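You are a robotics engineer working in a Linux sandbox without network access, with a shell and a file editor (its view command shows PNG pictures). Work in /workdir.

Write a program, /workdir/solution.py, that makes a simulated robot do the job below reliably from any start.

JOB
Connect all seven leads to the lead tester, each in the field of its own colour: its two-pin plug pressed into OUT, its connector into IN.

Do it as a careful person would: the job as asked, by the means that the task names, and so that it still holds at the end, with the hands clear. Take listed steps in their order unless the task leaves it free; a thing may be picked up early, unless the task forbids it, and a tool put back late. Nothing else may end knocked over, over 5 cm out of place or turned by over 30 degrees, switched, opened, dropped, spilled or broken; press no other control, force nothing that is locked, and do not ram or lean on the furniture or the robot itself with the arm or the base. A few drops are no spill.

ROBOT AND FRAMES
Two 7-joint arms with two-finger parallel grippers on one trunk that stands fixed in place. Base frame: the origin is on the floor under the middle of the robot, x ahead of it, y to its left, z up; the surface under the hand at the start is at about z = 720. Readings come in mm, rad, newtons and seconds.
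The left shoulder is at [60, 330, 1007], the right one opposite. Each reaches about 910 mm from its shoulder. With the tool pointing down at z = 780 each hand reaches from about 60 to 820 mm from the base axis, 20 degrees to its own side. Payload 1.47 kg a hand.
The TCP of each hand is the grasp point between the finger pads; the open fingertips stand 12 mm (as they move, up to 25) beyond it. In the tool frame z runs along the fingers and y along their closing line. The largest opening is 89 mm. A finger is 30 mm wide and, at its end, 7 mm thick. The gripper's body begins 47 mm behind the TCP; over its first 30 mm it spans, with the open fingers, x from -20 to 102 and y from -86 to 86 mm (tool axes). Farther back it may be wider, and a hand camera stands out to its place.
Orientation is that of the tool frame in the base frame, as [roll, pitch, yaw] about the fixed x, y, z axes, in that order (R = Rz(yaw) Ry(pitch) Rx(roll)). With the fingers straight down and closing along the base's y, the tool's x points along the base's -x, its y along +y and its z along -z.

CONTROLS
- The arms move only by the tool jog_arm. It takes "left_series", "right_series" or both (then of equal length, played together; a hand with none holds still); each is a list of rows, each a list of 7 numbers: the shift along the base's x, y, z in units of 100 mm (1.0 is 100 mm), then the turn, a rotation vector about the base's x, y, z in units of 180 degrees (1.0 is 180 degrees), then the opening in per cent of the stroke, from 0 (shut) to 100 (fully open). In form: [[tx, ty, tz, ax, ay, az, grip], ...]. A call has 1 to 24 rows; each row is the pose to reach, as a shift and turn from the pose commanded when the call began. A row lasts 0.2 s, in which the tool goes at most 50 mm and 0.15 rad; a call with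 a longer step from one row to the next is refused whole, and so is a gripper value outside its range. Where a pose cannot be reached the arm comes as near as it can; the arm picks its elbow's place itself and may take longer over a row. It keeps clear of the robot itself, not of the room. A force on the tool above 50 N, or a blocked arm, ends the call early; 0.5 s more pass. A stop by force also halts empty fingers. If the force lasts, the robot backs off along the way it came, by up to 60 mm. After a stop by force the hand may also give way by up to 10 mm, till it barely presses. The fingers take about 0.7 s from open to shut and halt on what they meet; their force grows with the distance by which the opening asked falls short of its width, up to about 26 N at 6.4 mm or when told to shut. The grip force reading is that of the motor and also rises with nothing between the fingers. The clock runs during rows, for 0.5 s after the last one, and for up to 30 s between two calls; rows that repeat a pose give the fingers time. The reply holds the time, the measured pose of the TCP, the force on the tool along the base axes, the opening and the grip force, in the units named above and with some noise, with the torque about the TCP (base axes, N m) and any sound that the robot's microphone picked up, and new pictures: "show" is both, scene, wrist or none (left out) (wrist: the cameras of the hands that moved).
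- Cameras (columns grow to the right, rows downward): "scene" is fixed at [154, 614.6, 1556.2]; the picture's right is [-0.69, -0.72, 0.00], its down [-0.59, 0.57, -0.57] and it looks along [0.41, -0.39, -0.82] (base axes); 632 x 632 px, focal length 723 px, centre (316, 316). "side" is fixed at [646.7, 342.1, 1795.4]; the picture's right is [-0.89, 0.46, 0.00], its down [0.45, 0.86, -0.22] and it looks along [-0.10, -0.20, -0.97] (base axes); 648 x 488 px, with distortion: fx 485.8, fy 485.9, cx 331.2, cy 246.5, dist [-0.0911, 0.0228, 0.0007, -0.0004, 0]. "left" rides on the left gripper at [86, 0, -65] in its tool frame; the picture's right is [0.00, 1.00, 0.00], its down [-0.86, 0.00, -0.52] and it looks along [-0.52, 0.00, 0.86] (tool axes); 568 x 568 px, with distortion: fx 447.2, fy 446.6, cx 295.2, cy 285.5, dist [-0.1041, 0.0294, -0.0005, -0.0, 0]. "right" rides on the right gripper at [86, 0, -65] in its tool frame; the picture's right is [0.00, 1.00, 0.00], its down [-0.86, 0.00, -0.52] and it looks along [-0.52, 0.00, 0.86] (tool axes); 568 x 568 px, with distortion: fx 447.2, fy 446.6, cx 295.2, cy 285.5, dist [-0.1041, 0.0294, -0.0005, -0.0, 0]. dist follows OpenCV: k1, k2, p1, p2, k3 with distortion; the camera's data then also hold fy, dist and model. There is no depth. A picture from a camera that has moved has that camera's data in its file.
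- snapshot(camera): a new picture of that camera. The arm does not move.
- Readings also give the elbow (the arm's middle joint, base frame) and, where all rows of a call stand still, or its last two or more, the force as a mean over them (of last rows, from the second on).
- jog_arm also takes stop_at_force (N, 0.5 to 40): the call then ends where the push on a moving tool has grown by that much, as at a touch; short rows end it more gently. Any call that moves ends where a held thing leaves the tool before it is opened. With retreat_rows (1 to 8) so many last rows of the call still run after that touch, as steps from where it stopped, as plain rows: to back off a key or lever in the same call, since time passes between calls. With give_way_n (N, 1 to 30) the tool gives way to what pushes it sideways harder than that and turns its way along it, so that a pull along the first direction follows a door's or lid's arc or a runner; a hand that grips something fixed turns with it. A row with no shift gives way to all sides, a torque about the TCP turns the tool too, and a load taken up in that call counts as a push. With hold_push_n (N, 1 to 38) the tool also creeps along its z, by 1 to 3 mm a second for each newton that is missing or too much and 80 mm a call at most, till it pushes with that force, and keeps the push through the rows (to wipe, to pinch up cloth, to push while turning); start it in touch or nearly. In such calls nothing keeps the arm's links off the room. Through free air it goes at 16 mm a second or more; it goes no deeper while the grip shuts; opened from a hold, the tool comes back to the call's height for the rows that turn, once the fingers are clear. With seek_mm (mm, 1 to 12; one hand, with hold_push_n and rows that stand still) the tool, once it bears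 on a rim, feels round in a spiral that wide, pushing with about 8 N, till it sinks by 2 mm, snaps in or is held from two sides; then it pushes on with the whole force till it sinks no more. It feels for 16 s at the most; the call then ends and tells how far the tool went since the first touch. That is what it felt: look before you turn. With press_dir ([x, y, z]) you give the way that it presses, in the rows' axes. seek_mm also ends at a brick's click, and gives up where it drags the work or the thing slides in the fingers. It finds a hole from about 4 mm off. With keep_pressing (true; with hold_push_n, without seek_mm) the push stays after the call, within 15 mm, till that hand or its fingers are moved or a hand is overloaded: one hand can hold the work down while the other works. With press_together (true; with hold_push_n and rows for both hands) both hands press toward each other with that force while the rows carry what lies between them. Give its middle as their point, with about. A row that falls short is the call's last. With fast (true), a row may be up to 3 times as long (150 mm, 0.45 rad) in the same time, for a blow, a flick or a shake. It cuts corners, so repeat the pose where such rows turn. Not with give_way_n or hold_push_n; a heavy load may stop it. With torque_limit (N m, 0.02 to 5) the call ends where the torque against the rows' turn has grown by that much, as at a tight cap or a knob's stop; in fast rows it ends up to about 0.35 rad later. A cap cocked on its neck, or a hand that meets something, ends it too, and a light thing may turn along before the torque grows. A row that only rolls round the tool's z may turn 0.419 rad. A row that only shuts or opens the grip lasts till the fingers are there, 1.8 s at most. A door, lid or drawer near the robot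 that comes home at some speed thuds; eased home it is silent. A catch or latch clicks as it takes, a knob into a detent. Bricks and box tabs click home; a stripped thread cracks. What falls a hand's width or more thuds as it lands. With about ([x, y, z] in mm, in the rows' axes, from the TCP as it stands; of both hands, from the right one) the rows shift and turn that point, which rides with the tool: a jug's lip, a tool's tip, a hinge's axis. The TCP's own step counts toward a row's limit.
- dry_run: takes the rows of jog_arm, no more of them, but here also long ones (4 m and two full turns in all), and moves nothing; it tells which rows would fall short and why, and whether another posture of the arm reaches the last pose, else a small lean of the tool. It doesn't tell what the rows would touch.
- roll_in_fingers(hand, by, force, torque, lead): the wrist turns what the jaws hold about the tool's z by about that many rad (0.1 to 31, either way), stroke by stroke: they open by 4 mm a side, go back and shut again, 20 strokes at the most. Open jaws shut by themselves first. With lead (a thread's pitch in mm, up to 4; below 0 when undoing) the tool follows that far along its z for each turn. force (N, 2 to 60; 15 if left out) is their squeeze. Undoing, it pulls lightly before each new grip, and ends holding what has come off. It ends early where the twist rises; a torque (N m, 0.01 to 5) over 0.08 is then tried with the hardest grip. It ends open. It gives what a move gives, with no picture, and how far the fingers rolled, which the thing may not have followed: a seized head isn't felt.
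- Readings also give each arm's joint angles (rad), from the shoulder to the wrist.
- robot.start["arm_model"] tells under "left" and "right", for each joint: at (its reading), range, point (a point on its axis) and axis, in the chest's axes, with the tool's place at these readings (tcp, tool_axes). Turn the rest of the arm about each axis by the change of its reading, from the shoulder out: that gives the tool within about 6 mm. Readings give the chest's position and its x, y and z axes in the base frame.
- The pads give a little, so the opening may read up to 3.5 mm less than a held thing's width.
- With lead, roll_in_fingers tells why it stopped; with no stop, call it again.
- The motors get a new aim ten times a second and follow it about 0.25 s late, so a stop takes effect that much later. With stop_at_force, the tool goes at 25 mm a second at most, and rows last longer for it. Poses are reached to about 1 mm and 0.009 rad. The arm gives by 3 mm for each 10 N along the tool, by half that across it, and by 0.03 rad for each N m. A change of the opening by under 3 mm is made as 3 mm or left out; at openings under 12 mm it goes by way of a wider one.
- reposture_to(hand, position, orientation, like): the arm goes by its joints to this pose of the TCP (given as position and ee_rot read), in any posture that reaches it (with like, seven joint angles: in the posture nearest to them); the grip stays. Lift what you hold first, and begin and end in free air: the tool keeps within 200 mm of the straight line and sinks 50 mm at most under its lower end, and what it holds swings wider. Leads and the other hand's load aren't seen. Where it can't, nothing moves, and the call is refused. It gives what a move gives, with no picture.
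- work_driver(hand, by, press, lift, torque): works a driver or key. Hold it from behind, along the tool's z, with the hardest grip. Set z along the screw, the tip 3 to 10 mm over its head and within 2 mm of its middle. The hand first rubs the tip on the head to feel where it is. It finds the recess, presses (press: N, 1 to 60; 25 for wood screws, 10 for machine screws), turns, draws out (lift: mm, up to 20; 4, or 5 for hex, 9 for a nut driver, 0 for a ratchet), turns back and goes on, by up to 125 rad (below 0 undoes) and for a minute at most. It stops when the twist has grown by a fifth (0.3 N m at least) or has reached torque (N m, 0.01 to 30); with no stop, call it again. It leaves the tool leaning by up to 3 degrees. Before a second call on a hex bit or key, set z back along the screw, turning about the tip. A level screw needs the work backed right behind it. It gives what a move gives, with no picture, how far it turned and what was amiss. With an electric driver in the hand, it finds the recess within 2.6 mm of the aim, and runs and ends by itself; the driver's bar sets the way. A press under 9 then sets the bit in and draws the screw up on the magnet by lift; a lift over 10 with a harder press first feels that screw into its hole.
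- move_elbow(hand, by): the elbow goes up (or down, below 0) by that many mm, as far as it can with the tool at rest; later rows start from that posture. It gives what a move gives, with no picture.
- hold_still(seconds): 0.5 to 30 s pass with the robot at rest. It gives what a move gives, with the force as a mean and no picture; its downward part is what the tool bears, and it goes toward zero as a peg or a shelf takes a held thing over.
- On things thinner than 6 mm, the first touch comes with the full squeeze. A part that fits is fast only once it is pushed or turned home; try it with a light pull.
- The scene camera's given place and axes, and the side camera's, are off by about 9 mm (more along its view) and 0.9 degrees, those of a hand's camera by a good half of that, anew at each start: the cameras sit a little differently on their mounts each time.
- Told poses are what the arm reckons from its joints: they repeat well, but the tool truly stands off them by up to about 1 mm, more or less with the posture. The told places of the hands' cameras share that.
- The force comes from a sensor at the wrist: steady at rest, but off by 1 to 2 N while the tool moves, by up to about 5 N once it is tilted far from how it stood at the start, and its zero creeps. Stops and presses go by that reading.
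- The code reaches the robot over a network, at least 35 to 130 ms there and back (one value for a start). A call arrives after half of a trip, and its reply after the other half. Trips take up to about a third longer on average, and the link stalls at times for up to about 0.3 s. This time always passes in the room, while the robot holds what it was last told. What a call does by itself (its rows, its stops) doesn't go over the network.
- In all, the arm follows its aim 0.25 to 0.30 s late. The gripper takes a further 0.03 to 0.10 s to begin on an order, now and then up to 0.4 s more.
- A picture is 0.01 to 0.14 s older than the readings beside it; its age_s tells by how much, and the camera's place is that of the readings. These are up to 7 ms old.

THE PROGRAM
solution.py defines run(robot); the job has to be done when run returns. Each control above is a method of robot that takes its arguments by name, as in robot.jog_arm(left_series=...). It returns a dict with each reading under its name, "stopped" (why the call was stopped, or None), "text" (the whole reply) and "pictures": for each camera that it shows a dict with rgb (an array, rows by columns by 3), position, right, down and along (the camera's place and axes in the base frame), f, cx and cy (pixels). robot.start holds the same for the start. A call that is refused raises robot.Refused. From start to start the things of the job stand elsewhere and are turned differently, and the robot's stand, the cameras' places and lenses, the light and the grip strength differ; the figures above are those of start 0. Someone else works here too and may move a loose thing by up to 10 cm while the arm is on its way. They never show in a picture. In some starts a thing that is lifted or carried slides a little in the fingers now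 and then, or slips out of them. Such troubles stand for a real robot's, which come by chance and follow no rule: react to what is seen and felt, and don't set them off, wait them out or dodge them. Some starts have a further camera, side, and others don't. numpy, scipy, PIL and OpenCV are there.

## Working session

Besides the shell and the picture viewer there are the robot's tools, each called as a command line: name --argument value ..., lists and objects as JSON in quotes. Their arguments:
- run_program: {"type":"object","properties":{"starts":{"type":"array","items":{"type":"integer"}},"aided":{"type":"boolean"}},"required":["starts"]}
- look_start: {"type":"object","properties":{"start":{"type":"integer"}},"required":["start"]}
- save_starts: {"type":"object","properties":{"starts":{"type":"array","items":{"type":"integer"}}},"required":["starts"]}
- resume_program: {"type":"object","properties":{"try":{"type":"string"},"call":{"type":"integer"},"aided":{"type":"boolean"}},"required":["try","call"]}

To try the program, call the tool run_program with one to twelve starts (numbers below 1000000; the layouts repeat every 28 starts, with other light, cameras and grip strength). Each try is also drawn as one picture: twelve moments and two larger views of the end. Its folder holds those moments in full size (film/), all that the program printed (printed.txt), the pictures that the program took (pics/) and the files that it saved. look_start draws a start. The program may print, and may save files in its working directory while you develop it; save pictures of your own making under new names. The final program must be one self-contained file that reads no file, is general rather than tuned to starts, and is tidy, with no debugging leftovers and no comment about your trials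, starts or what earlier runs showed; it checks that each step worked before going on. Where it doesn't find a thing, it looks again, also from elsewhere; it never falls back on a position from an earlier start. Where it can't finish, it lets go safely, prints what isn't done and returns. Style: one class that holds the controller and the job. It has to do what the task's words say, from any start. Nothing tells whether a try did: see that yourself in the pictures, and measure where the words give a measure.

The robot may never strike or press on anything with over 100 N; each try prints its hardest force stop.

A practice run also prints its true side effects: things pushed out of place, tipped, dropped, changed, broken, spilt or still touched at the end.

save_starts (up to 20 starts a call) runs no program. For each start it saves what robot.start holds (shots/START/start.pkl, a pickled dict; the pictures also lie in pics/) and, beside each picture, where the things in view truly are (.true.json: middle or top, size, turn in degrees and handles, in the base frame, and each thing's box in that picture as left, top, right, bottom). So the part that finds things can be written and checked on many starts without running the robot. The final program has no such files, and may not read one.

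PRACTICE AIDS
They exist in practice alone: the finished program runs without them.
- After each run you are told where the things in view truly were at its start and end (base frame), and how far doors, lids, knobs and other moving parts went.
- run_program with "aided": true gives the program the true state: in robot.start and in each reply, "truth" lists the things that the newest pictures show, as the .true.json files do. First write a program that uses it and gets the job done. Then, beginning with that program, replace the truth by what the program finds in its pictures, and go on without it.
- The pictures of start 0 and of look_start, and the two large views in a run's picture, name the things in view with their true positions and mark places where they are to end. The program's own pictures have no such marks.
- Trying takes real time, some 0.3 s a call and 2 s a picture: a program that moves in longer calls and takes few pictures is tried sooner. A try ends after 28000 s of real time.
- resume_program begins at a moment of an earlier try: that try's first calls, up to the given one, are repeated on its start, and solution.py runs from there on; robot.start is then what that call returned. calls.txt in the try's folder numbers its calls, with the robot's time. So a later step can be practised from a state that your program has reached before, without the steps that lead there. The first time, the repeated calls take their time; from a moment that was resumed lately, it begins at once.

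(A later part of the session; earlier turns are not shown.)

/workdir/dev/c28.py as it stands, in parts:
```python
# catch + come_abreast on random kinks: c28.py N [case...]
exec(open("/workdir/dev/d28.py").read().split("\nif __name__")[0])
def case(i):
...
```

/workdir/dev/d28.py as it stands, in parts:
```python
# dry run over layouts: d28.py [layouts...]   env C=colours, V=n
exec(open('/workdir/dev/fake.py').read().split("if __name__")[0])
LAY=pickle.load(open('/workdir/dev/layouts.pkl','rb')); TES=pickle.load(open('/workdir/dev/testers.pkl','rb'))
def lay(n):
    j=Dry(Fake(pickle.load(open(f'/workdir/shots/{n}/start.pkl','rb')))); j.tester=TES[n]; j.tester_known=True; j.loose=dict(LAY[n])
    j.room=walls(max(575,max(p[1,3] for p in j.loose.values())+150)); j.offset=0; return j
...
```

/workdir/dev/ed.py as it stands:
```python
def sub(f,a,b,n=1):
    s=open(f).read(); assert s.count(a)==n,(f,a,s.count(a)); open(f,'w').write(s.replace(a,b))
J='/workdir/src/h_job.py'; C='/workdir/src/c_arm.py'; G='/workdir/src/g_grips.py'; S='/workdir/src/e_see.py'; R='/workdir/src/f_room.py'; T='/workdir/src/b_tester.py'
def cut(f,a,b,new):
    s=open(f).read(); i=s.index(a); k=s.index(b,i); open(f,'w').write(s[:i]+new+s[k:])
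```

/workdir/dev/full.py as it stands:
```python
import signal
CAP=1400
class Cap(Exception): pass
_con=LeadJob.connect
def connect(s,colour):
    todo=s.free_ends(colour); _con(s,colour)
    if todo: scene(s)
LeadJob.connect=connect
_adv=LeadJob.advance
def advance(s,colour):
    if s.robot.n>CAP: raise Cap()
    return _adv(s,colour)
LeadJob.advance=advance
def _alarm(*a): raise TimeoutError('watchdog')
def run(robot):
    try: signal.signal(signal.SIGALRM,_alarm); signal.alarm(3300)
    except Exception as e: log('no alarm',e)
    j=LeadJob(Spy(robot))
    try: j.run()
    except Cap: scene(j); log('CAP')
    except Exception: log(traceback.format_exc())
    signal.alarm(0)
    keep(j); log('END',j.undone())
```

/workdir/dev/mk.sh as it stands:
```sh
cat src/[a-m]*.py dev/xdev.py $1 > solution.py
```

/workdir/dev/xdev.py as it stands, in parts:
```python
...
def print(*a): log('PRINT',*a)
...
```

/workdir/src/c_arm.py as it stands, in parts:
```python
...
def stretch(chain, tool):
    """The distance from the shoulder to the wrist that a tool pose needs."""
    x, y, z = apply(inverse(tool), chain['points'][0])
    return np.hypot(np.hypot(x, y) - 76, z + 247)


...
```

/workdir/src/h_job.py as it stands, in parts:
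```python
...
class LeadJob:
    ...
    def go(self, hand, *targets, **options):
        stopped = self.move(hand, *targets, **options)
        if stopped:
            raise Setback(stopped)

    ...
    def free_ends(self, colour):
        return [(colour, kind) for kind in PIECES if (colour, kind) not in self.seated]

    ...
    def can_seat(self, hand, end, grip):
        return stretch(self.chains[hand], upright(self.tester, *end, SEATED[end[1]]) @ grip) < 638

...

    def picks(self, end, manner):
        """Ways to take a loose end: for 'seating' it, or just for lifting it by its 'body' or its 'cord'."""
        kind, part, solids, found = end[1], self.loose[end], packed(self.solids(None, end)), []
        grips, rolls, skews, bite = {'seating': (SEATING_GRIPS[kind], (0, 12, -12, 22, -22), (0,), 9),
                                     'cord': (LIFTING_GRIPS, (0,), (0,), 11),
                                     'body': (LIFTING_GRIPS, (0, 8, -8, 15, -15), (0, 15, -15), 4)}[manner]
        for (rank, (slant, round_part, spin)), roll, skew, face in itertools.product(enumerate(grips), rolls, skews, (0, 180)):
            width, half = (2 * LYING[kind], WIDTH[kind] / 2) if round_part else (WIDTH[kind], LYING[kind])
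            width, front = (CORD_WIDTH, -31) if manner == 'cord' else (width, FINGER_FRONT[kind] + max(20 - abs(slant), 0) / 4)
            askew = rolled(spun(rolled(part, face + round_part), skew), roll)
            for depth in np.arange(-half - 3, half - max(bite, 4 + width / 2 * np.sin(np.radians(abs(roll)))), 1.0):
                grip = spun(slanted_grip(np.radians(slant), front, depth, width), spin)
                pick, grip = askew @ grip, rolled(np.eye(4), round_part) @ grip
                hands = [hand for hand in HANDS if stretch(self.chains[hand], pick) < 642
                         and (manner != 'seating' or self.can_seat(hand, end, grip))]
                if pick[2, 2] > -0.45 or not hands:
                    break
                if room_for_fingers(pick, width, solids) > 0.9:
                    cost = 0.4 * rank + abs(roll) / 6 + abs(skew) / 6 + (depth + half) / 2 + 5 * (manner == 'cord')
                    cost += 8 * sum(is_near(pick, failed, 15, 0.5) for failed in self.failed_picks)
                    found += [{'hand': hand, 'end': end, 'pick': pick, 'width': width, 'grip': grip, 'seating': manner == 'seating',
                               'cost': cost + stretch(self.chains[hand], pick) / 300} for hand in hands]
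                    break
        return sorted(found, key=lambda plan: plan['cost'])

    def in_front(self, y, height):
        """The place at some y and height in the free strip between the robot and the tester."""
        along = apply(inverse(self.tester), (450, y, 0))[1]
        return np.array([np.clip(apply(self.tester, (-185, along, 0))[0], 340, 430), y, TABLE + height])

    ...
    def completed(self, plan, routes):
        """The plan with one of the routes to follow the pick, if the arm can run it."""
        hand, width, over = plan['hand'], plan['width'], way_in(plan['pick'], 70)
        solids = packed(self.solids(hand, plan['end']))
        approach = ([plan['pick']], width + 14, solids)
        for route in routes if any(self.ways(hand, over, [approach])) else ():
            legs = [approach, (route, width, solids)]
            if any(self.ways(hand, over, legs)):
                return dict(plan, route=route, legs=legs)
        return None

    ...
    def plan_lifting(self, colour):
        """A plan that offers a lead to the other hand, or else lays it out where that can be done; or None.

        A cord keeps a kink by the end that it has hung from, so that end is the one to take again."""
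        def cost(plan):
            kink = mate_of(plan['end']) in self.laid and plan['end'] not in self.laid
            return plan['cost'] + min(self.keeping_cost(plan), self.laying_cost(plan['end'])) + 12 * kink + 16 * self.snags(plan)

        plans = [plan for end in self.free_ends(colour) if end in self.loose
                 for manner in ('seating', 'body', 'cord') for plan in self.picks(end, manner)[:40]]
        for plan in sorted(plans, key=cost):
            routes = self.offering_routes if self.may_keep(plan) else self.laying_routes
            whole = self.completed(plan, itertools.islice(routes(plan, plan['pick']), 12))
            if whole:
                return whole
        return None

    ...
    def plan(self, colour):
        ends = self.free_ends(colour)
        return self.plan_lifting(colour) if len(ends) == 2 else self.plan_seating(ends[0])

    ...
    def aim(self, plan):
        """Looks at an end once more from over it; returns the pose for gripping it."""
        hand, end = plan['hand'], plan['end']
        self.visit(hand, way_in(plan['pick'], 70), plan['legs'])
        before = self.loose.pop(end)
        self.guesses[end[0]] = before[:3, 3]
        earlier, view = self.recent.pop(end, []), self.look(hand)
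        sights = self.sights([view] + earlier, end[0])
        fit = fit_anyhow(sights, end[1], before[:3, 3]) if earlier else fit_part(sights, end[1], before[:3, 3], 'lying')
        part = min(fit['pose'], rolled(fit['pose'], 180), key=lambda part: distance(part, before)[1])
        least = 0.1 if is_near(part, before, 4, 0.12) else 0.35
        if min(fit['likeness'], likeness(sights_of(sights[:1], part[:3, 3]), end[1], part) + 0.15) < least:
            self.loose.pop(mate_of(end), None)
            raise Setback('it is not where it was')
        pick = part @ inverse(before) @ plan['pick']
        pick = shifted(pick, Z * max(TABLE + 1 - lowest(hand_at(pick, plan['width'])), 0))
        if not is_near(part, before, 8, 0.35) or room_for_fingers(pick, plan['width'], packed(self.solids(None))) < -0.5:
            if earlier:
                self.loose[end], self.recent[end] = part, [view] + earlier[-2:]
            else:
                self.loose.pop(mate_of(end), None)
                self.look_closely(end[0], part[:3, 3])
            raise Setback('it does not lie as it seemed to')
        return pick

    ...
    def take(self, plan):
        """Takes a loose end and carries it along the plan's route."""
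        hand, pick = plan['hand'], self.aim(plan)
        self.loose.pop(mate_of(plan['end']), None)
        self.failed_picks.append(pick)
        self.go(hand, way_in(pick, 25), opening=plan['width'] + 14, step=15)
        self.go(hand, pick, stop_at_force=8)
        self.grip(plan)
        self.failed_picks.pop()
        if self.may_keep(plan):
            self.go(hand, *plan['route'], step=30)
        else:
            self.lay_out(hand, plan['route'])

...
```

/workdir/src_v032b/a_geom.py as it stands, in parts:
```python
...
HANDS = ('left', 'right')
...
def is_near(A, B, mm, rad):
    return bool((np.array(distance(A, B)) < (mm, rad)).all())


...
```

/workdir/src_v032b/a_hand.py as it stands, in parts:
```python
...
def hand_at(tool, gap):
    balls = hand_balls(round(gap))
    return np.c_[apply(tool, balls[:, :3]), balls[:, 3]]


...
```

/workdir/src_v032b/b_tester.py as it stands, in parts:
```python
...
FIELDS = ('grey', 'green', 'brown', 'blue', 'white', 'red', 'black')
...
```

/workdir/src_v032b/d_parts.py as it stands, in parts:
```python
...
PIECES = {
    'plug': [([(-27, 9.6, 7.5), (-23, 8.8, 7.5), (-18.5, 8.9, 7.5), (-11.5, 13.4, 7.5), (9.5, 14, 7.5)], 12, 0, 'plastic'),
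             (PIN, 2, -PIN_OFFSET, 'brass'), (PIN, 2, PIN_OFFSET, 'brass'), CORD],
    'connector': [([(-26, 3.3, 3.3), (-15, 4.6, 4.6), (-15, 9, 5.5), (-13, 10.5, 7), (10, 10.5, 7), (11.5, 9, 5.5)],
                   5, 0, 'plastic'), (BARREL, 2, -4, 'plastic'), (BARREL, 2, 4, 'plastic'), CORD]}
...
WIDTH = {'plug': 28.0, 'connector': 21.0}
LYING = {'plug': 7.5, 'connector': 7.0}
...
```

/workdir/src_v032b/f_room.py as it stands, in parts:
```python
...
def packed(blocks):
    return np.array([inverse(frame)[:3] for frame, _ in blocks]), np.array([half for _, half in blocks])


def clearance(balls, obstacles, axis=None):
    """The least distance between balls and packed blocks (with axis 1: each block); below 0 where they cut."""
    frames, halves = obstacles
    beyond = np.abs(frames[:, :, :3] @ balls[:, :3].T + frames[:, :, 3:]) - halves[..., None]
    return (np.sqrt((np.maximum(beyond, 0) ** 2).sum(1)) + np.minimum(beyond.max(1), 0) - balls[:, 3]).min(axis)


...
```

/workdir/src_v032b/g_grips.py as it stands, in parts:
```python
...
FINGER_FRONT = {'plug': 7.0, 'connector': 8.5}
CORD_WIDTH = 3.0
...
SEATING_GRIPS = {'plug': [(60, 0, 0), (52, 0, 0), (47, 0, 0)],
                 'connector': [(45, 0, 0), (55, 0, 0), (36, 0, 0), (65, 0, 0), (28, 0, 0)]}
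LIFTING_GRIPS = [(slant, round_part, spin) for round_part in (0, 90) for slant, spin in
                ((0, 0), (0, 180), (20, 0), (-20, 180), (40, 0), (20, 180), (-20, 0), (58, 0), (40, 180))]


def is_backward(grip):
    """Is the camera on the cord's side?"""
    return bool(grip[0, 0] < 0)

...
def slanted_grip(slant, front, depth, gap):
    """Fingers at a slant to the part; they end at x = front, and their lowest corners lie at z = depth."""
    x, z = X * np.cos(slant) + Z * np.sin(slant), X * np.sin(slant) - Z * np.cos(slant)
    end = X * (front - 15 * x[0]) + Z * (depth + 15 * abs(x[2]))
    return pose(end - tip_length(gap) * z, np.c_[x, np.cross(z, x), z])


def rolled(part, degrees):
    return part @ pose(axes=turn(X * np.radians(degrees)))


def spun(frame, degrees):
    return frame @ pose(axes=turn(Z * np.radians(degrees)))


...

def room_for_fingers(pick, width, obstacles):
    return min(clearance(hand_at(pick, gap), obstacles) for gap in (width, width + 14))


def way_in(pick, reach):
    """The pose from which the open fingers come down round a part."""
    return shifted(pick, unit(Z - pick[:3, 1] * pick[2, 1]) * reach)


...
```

run_program --starts '[100,101,102,103]'

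```text
start 100: the program ran to its end; ended at 1291 s after 650 calls; force stops 0; side effects: none; picture: runs/033_start100/film.png
truly, at the start (base frame, mm): black lead middle [628.0, -281.0, 723.0]; black lead plug middle [606.0, -171.0, 727.0], turned -2.0 degrees; black lead connector middle [658.0, -175.0, 727.0], turned -2.0 degrees; red lead middle [873.0, 313.0, 723.0]; red lead plug middle [825.0, 211.0, 727.0], turned 169.0 degrees; red lead connector middle [877.0, 203.0, 727.0], turned 169.0 degrees; white lead middle [376.0, -264.0, 723.0]; white lead plug middle [400.0, -155.0, 727.0], turned -25.0 degrees; white lead connector middle [446.0, -179.0, 727.0], turned -25.0 degrees; blue lead middle [524.0, 444.0, 723.0]; blue lead plug middle [484.0, 340.0, 727.0], turned 172.0 degrees; blue lead connector middle [536.0, 335.0, 727.0], turned 172.0 degrees; brown lead middle [708.0, -9.0, 723.0]; brown lead plug middle [731.0, 98.0, 727.0], turned -21.0 degrees; brown lead connector middle [778.0, 77.0, 727.0], turned -21.0 degrees; green lead middle [709.0, 442.0, 723.0]
truly, at the end (base frame, mm): black lead middle [540.0, 200.0, 872.0]; black lead plug middle [531.0, 213.0, 785.0], turned 106.0 degrees; black lead connector middle [477.0, 198.0, 787.0], turned 107.0 degrees; red lead middle [873.0, 313.0, 723.0]; red lead plug middle [825.0, 211.0, 727.0], turned 169.0 degrees; red lead connector middle [877.0, 203.0, 727.0], turned 169.0 degrees; white lead middle [575.0, 119.0, 865.0]; white lead plug middle [558.0, 121.0, 785.0], turned 106.0 degrees; white lead connector middle [504.0, 106.0, 787.0], turned 106.0 degrees; blue lead middle [535.0, 35.0, 805.0]; blue lead plug middle [572.0, 75.0, 785.0], turned 106.0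 degrees; blue lead connector middle [518.0, 59.0, 787.0], turned 106.0 degrees; brown lead middle [586.0, -7.0, 819.0]; brown lead plug middle [585.0, 29.0, 785.0], turned 106.0 degrees; brown lead connector middle [531.0, 14.0, 787.0], turned 106.0 degrees; green lead middle [560.0, -47.0, 806.0]
red setback: it does not lie as it seemed to
red setback: the hands cannot get at it
red setback: the hands cannot get at it
red setback: the hands cannot get at it
red setback: the hands cannot get at it
red setback: the hands cannot get at it
red setback: the hands cannot get at it
red setback: the hands cannot get at it
red setback: the hands cannot get at it
red setback: the hands cannot get at it
red setback: the hands cannot get at it
red setback: the hands cannot get at it
red setback: the hands cannot get at it
red setback: the hands cannot get at it
red setback: the hands cannot get at it
red setback: the hands cannot get at it
red setback: the hands cannot get at it
red setback: the hands cannot get at it
Not done: red plug, red connector

start 101: the program ran to its end; ended at 1523 s after 680 calls; force stops 0; side effects: none; picture: runs/033_start101/film.png
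truly, at the start (base frame, mm): black lead middle [680.0, -324.0, 723.0]; black lead plug middle [654.0, -215.0, 727.0], turned 0.0 degrees; black lead connector middle [706.0, -217.0, 727.0], turned 0.0 degrees; red lead middle [784.0, 434.0, 723.0]; red lead plug middle [790.0, 322.0, 727.0], turned -164.0 degrees; red lead connector middle [839.0, 339.0, 727.0], turned -164.0 degrees; white lead middle [508.0, -349.0, 723.0]; white lead plug middle [542.0, -243.0, 727.0], turned -31.0 degrees; white lead connector middle [586.0, -272.0, 727.0], turned -31.0 degrees; blue lead middle [513.0, 299.0, 723.0]; blue lead plug middle [434.0, 219.0, 727.0], turned 149.0 degrees; blue lead connector middle [480.0, 194.0, 727.0], turned 149.0 degrees; brown lead middle [691.0, 57.0, 723.0]; brown lead plug middle [738.0, 158.0, 727.0], turned -38.0 degrees; brown lead connector middle [778.0, 125.0, 727.0], turned -38.0 degrees; green lead middle [589.0, 380.0, 723.0]
truly, at the end (base frame, mm): black lead middle [628.0, 149.0, 870.0]; black lead plug middle [622.0, 172.0, 785.0], turned 95.0 degrees; black lead connector middle [566.0, 168.0, 787.0], turned 95.0 degrees; red lead middle [592.0, 96.0, 817.0]; red lead plug middle [626.0, 124.0, 785.0], turned 95.0 degrees; red lead connector middle [571.0, 119.0, 788.0], turned 94.0 degrees; white lead middle [635.0, 32.0, 844.0]; white lead plug middle [630.0, 77.0, 785.0], turned 95.0 degrees; white lead connector middle [574.0, 72.0, 787.0], turned 94.0 degrees; blue lead middle [618.0, -11.0, 811.0]; blue lead plug middle [634.0, 29.0, 785.0], turned 95.0 degrees; blue lead connector middle [578.0, 24.0, 787.0], turned 94.0 degrees; brown lead middle [634.0, -55.0, 820.0]; brown lead plug middle [638.0, -19.0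, 785.0], turned 95.0 degrees; brown lead connector middle [582.0, -23.0, 787.0], turned 95.0 degrees; green lead middle [599.0, -93.0, 805.0]
grey setback: it does not lie as it seemed to
brown setback: stopped in row 12 (right hand): the held thing left the tool; the commanded pose is now the measured one
blue setback: it does not go in
All seven leads are connected.

start 102: the program ran to its end; ended at 1158 s after 577 calls; force stops 0; side effects: none; picture: runs/033_start102/film.png
truly, at the start (base frame, mm): black lead middle [683.0, -165.0, 723.0]; black lead plug middle [725.0, -73.0, 727.0], turned -22.0 degrees; black lead connector middle [772.0, -94.0, 727.0], turned -22.0 degrees; red lead middle [856.0, 376.0, 723.0]; red lead plug middle [782.0, 292.0, 727.0], turned 152.0 degrees; red lead connector middle [829.0, 270.0, 727.0], turned 152.0 degrees; white lead middle [392.0, -255.0, 723.0]; white lead plug middle [418.0, -147.0, 727.0], turned -27.0 degrees; white lead connector middle [464.0, -172.0, 727.0], turned -27.0 degrees; blue lead middle [519.0, 453.0, 723.0]; blue lead plug middle [454.0, 362.0, 727.0], turned 158.0 degrees; blue lead connector middle [503.0, 344.0, 727.0], turned 158.0 degrees; brown lead middle [619.0, 110.0, 723.0]; brown lead plug middle [661.0, 213.0, 727.0], turned -36.0 degrees; brown lead connector middle [703.0, 181.0, 727.0], turned -36.0 degrees; green lead middle [611.0, 461.0, 723.0]
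truly, at the end (base frame, mm): black lead middle [485.0, 230.0, 813.0]; black lead plug middle [539.0, 257.0, 785.0], turned 96.0 degrees; black lead connector middle [483.0, 250.0, 788.0], turned 97.0 degrees; red lead middle [497.0, 159.0, 829.0]; red lead plug middle [544.0, 209.0, 785.0], turned 96.0 degrees; red lead connector middle [489.0, 203.0, 787.0], turned 95.0 degrees; white lead middle [551.0, 119.0, 858.0]; white lead plug middle [550.0, 161.0, 785.0], turned 96.0 degrees; white lead connector middle [494.0, 155.0, 787.0], turned 95.0 degrees; blue lead middle [520.0, 81.0, 816.0]; blue lead plug middle [555.0, 113.0, 785.0], turned 96.0 degrees; blue lead connector middle [499.0, 108.0, 787.0], turned 95.0 degrees; brown lead middle [537.0, 7.0, 829.0]; brown lead plug middle [560.0, 66.0, 785.0], turned 96.0 degrees; brown lead connector middle [504.0, 59.0, 787.0], turned -84.0 degrees; green lead middle [525.0, -12.0, 804.0]
All seven leads are connected.

start 103: the program ran to its end; ended at 1261 s after 631 calls; force stops 0; side effects: none; picture: runs/033_start103/film.png
truly, at the start (base frame, mm): black lead middle [632.0, -270.0, 723.0]; black lead plug middle [604.0, -162.0, 727.0], turned 1.0 degrees; black lead connector middle [656.0, -163.0, 727.0], turned 1.0 degrees; red lead middle [779.0, 434.0, 723.0]; red lead plug middle [724.0, 336.0, 727.0], turned 164.0 degrees; red lead connector middle [774.0, 324.0, 727.0], turned 164.0 degrees; white lead middle [396.0, -179.0, 723.0]; white lead plug middle [403.0, -68.0, 727.0], turned -17.0 degrees; white lead connector middle [452.0, -85.0, 727.0], turned -17.0 degrees; blue lead middle [516.0, 467.0, 723.0]; blue lead plug middle [475.0, 362.0, 727.0],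 turned 172.0 degrees; blue lead connector middle [527.0, 357.0, 727.0], turned 172.0 degrees; brown lead middle [749.0, 34.0, 723.0]; brown lead plug middle [745.0, 146.0, 727.0], turned -12.0 degrees; brown lead connector middle [796.0, 134.0, 727.0], turned -12.0 degrees; green lead middle [724.0, 355.0, 725.0]
truly, at the end (base frame, mm): black lead middle [613.0, 223.0, 866.0]; black lead plug middle [617.0, 256.0, 785.0], turned 85.0 degrees; black lead connector middle [561.0, 261.0, 787.0], turned 84.0 degrees; red lead middle [579.0, 241.0, 812.0]; red lead plug middle [613.0, 208.0, 785.0], turned 85.0 degrees; red lead connector middle [557.0, 213.0, 787.0], turned 85.0 degrees; white lead middle [602.0, 120.0, 859.0]; white lead plug middle [609.0, 161.0, 785.0], turned 85.0 degrees; white lead connector middle [553.0, 165.0, 787.0], turned 84.0 degrees; blue lead middle [574.0, 92.0, 820.0]; blue lead plug middle [605.0, 113.0, 785.0], turned 85.0 degrees; blue lead connector middle [549.0, 118.0, 787.0], turned 84.0 degrees; brown lead middle [589.0, 31.0, 818.0]; brown lead plug middle [601.0, 65.0, 785.0], turned 85.0 degrees; brown lead connector middle [545.0, 70.0, 787.0], turned 84.0 degrees; green lead middle [550.0, 4.0, 807.0]
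red setback: it does not lie as it seemed to
All seven leads are connected.
```

View /workdir/runs/033_start100/film.png

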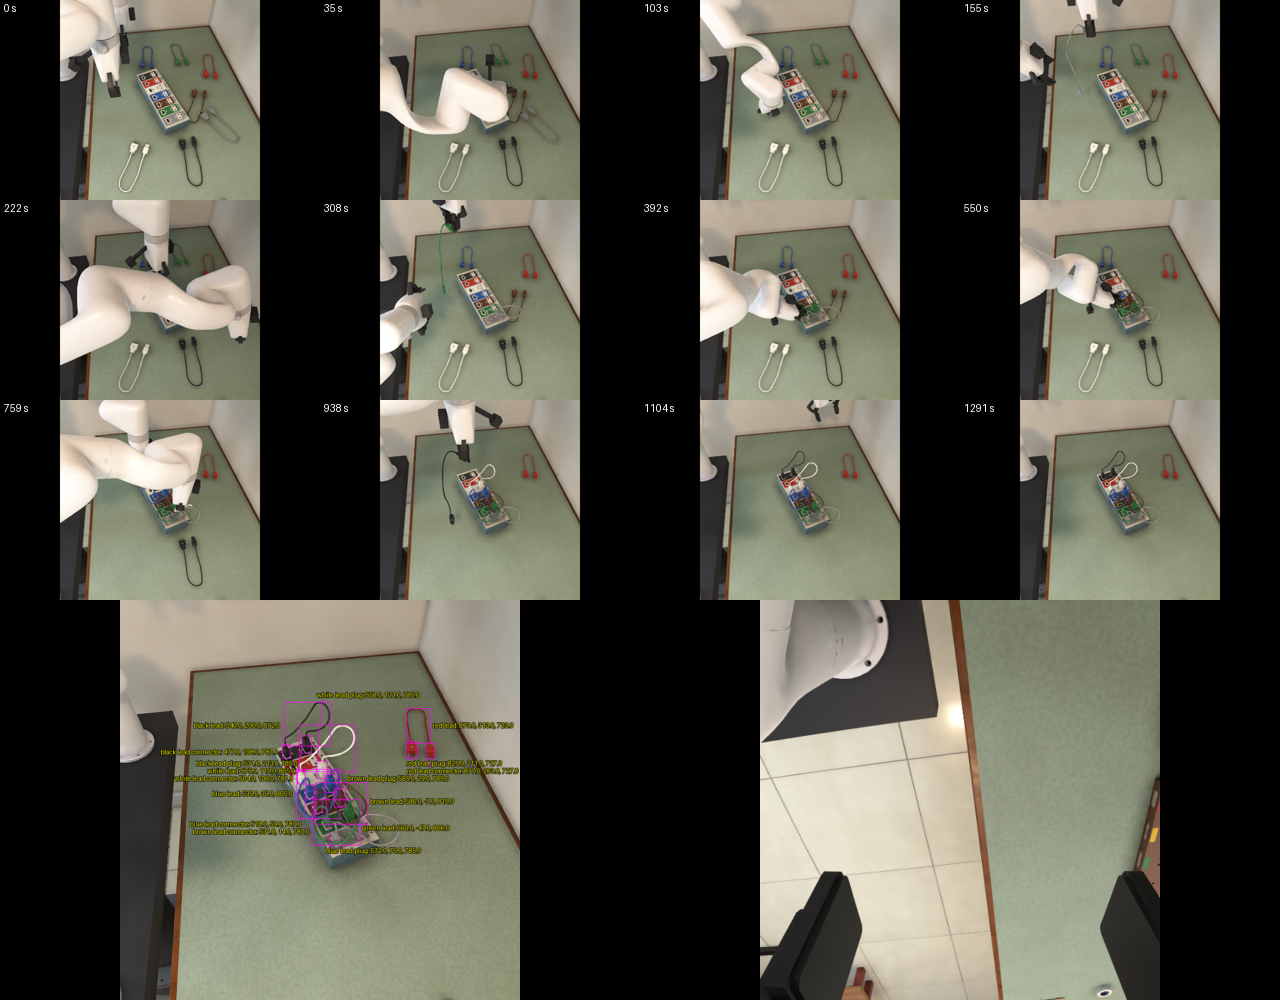

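```bash
cd /workdir; cp -r src src_v033; cat > dev/z5.py <<'EOF'
exec(open('/workdir/dev/d28.py').read().split("if __name__")[0])
JOB=j=lay(16); c='red'
for k in FIELDS[:5]:
    j.seated|={(k,x) for x in PIECES}; [j.loose.pop((k,x),0) for x in PIECES]
for e in j.free_ends(c):
    print(e,j.loose[e][:3,3])
    for m in ('seating','body','cord'):
        ps=j.picks(e,m); print('  ',m,len(ps),[(p['hand'][0],round(float(p['cost']),1),round(stretch(j.chains[p['hand']],p['pick']))) for p in ps[:8]])
WHY.clear(); p=j.plan(c); print(bool(p),len(WHY))
import collections,re
for w,n in collections.Counter(re.sub(r' q=.*| ball.*','',w) for w in WHY).most_common(20): print(n,w)
EOF
python dev/z5.py
```

```text
Traceback (most recent call last):
  File "/workdir/dev/z5.py", line 1, in <module>
    exec(open('/workdir/dev/d28.py').read().split("if __name__")[0])
    ~~~~^^^^^^^^^^^^^^^^^^^^^^^^^^^^^^^^^^^^^^^^^^^^^^^^^^^^^^^^^^^^
  File "<string>", line 2
    exec(open('/workdir/dev/fake.py').read().split("
                                                   ^
SyntaxError: unterminated string literal (detected at line 2)
```

```bash
cd /workdir; sed -i '1s/.*/exec(open("\/workdir\/dev\/d28.py").read().split("\\nif __name__")[0])/' dev/z5.py; python dev/z5.py
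```

```text
('red', 'plug') [825.  212.  727.5]
   seating 0 []
   body 0 []
   cord 0 []
('red', 'connector') [877. 204. 727.]
   seating 0 []
   body 0 []
   cord 0 []
False 0
```

```bash
cd /workdir; grep -n "width'\] + 14\|width + 14\|room_for_fingers" src/*.py; python - <<'EOF'
exec(open('dev/ed.py').read())
cut(J,"    def picks(self, end, manner):","    def in_front(self",'''    def picks(self, end, manner):
        """Ways to take a loose end in one of the MANNERS, the best first."""
        kind, part, solids, found = end[1], self.loose[end], packed(self.solids(None, end)), []
        rolls, skews, bite = MANNERS[manner]
        grips = SEATING_GRIPS[kind] if manner == 'seating' else LIFTING_GRIPS
        for (rank, (slant, round_part, spin)), roll, skew, face in itertools.product(enumerate(grips), rolls, skews, (0, 180)):
            width, half = (2 * LYING[kind], WIDTH[kind] / 2) if round_part else (WIDTH[kind], LYING[kind])
            width, front = (CORD_WIDTH, -31) if manner == 'cord' else (width, FINGER_FRONT[kind] + max(20 - abs(slant), 0) / 4)
            askew, opening = rolled(spun(rolled(part, face + round_part), skew), roll), width + max(14, 0.75 * abs(skew))
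            for depth in np.arange(-half - 3, half - max(bite, 4 + width / 2 * np.sin(np.radians(abs(roll)))), 1.0):
                grip = spun(slanted_grip(np.radians(slant), front, depth, width), spin)
                pick, grip = askew @ grip, rolled(np.eye(4), round_part) @ grip
                hands = [hand for hand in HANDS if stretch(self.chains[hand], pick) < 642
                         and (manner != 'seating' or self.can_seat(hand, end, grip))]
                if pick[2, 2] > -0.45 or not hands:
                    break
                if room_for_fingers(pick, (width, opening), solids) > 0.9:
                    cost = 0.4 * rank + abs(roll) / 6 + abs(skew) / 6 + (depth + half) / 2 + 5 * (manner == 'cord')
                    cost += 8 * sum(is_near(pick, failed, 15, 0.5) for failed in self.failed_picks)
                    found += [{'hand': hand, 'end': end, 'pick': pick, 'width': width, 'opening': opening, 'grip': grip,
                               'seating': manner == 'seating', 'cost': cost + stretch(self.chains[hand], pick) / 300}
                              for hand in hands]
                    break
        return sorted(found, key=lambda plan: plan['cost'])

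''')
sub(J,"approach = ([plan['pick']], width + 14, solids)","approach = ([plan['pick']], plan['opening'], solids)")
sub(J,"for manner in ('seating', 'body', 'cord') for plan in","for manner in MANNERS for plan in")
sub(J,"""        if not is_near(part, before, 8, 0.35) or room_for_fingers(pick, plan['width'], packed(self.solids(None))) < -0.5:""",
"""        room = room_for_fingers(pick, (plan['width'], plan['opening']), packed(self.solids(None)))
        if not is_near(part, before, 8, 0.35) or room < -0.5:""")
sub(J,"self.go(hand, way_in(pick, 25), opening=plan['width'] + 14, step=15)","self.go(hand, way_in(pick, 25), opening=plan['opening'], step=15)")
sub(G,'''def room_for_fingers(pick, width, obstacles):
    return min(clearance(hand_at(pick, gap), obstacles) for gap in (width, width + 14))''','''def room_for_fingers(pick, gaps, obstacles):
    return min(clearance(hand_at(pick, gap), obstacles) for gap in gaps)''')
sub(G,'''(58, 0), (40, 180))]
''','''(58, 0), (40, 180))]
# An end is taken for seating it, or just for lifting it: by its body, across its corners or by its cord. For each manner:
# by how much the fingers may be rolled and skewed against it (degrees), and how deep they have to bite (mm).
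MANNERS = {'seating': ((0, 12, -12, 22, -22), (0,), 9), 'body': ((0, 8, -8, 15, -15), (0, 15, -15), 4),
           'corners': ((0, 8, -8), (30, -30), 6), 'cord': ((0,), (0,), 11)}
''')
EOF
sed -i "s/for m in ('seating','body','cord')/for m in MANNERS/" dev/z5.py; python dev/z5.py; F=1 C=red python dev/d28.py 16
```

```text
src/g_grips.py:76:def room_for_fingers(pick, width, obstacles):
src/g_grips.py:77:    return min(clearance(hand_at(pick, gap), obstacles) for gap in (width, width + 14))
src/h_job.py:362:                if room_for_fingers(pick, width, solids) > 0.9:
src/h_job.py:437:        approach = ([plan['pick']], width + 14, solids)
src/h_job.py:499:        if not is_near(part, before, 8, 0.35) or room_for_fingers(pick, plan['width'], packed(self.solids(None))) < -0.5:
src/h_job.py:524:        self.go(hand, way_in(pick, 25), opening=plan['width'] + 14, step=15)
src/h_job.py:689:            self.go(hand, opening=hold['width'] + 14)
('red', 'plug') [825.  212.  727.5]
   seating 0 []
   body 0 []
   corners 10 [('l', 9.2, 638), ('l', 10.4, 636), ('l', 11.2, 627), ('l', 11.3, 638), ('l', 11.6, 629), ('l', 12.0, 612), ('l', 12.4, 627), ('l', 12.8, 629)]
   cord 0 []
('red', 'connector') [877. 204. 727.]
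   seating 0 []
   body 0 []
   corners 0 []
   cord 0 []
True 4
4 ok
16: red Lp~ lay[408   0]-74 Lp gl2 gr5 Rc gl2 gr2
```

```bash
cd /workdir; sh dev/mk.sh dev/full.py; python -c "
import ast; ast.parse(open('/workdir/solution.py').read())"
```

```text
(no output)
```

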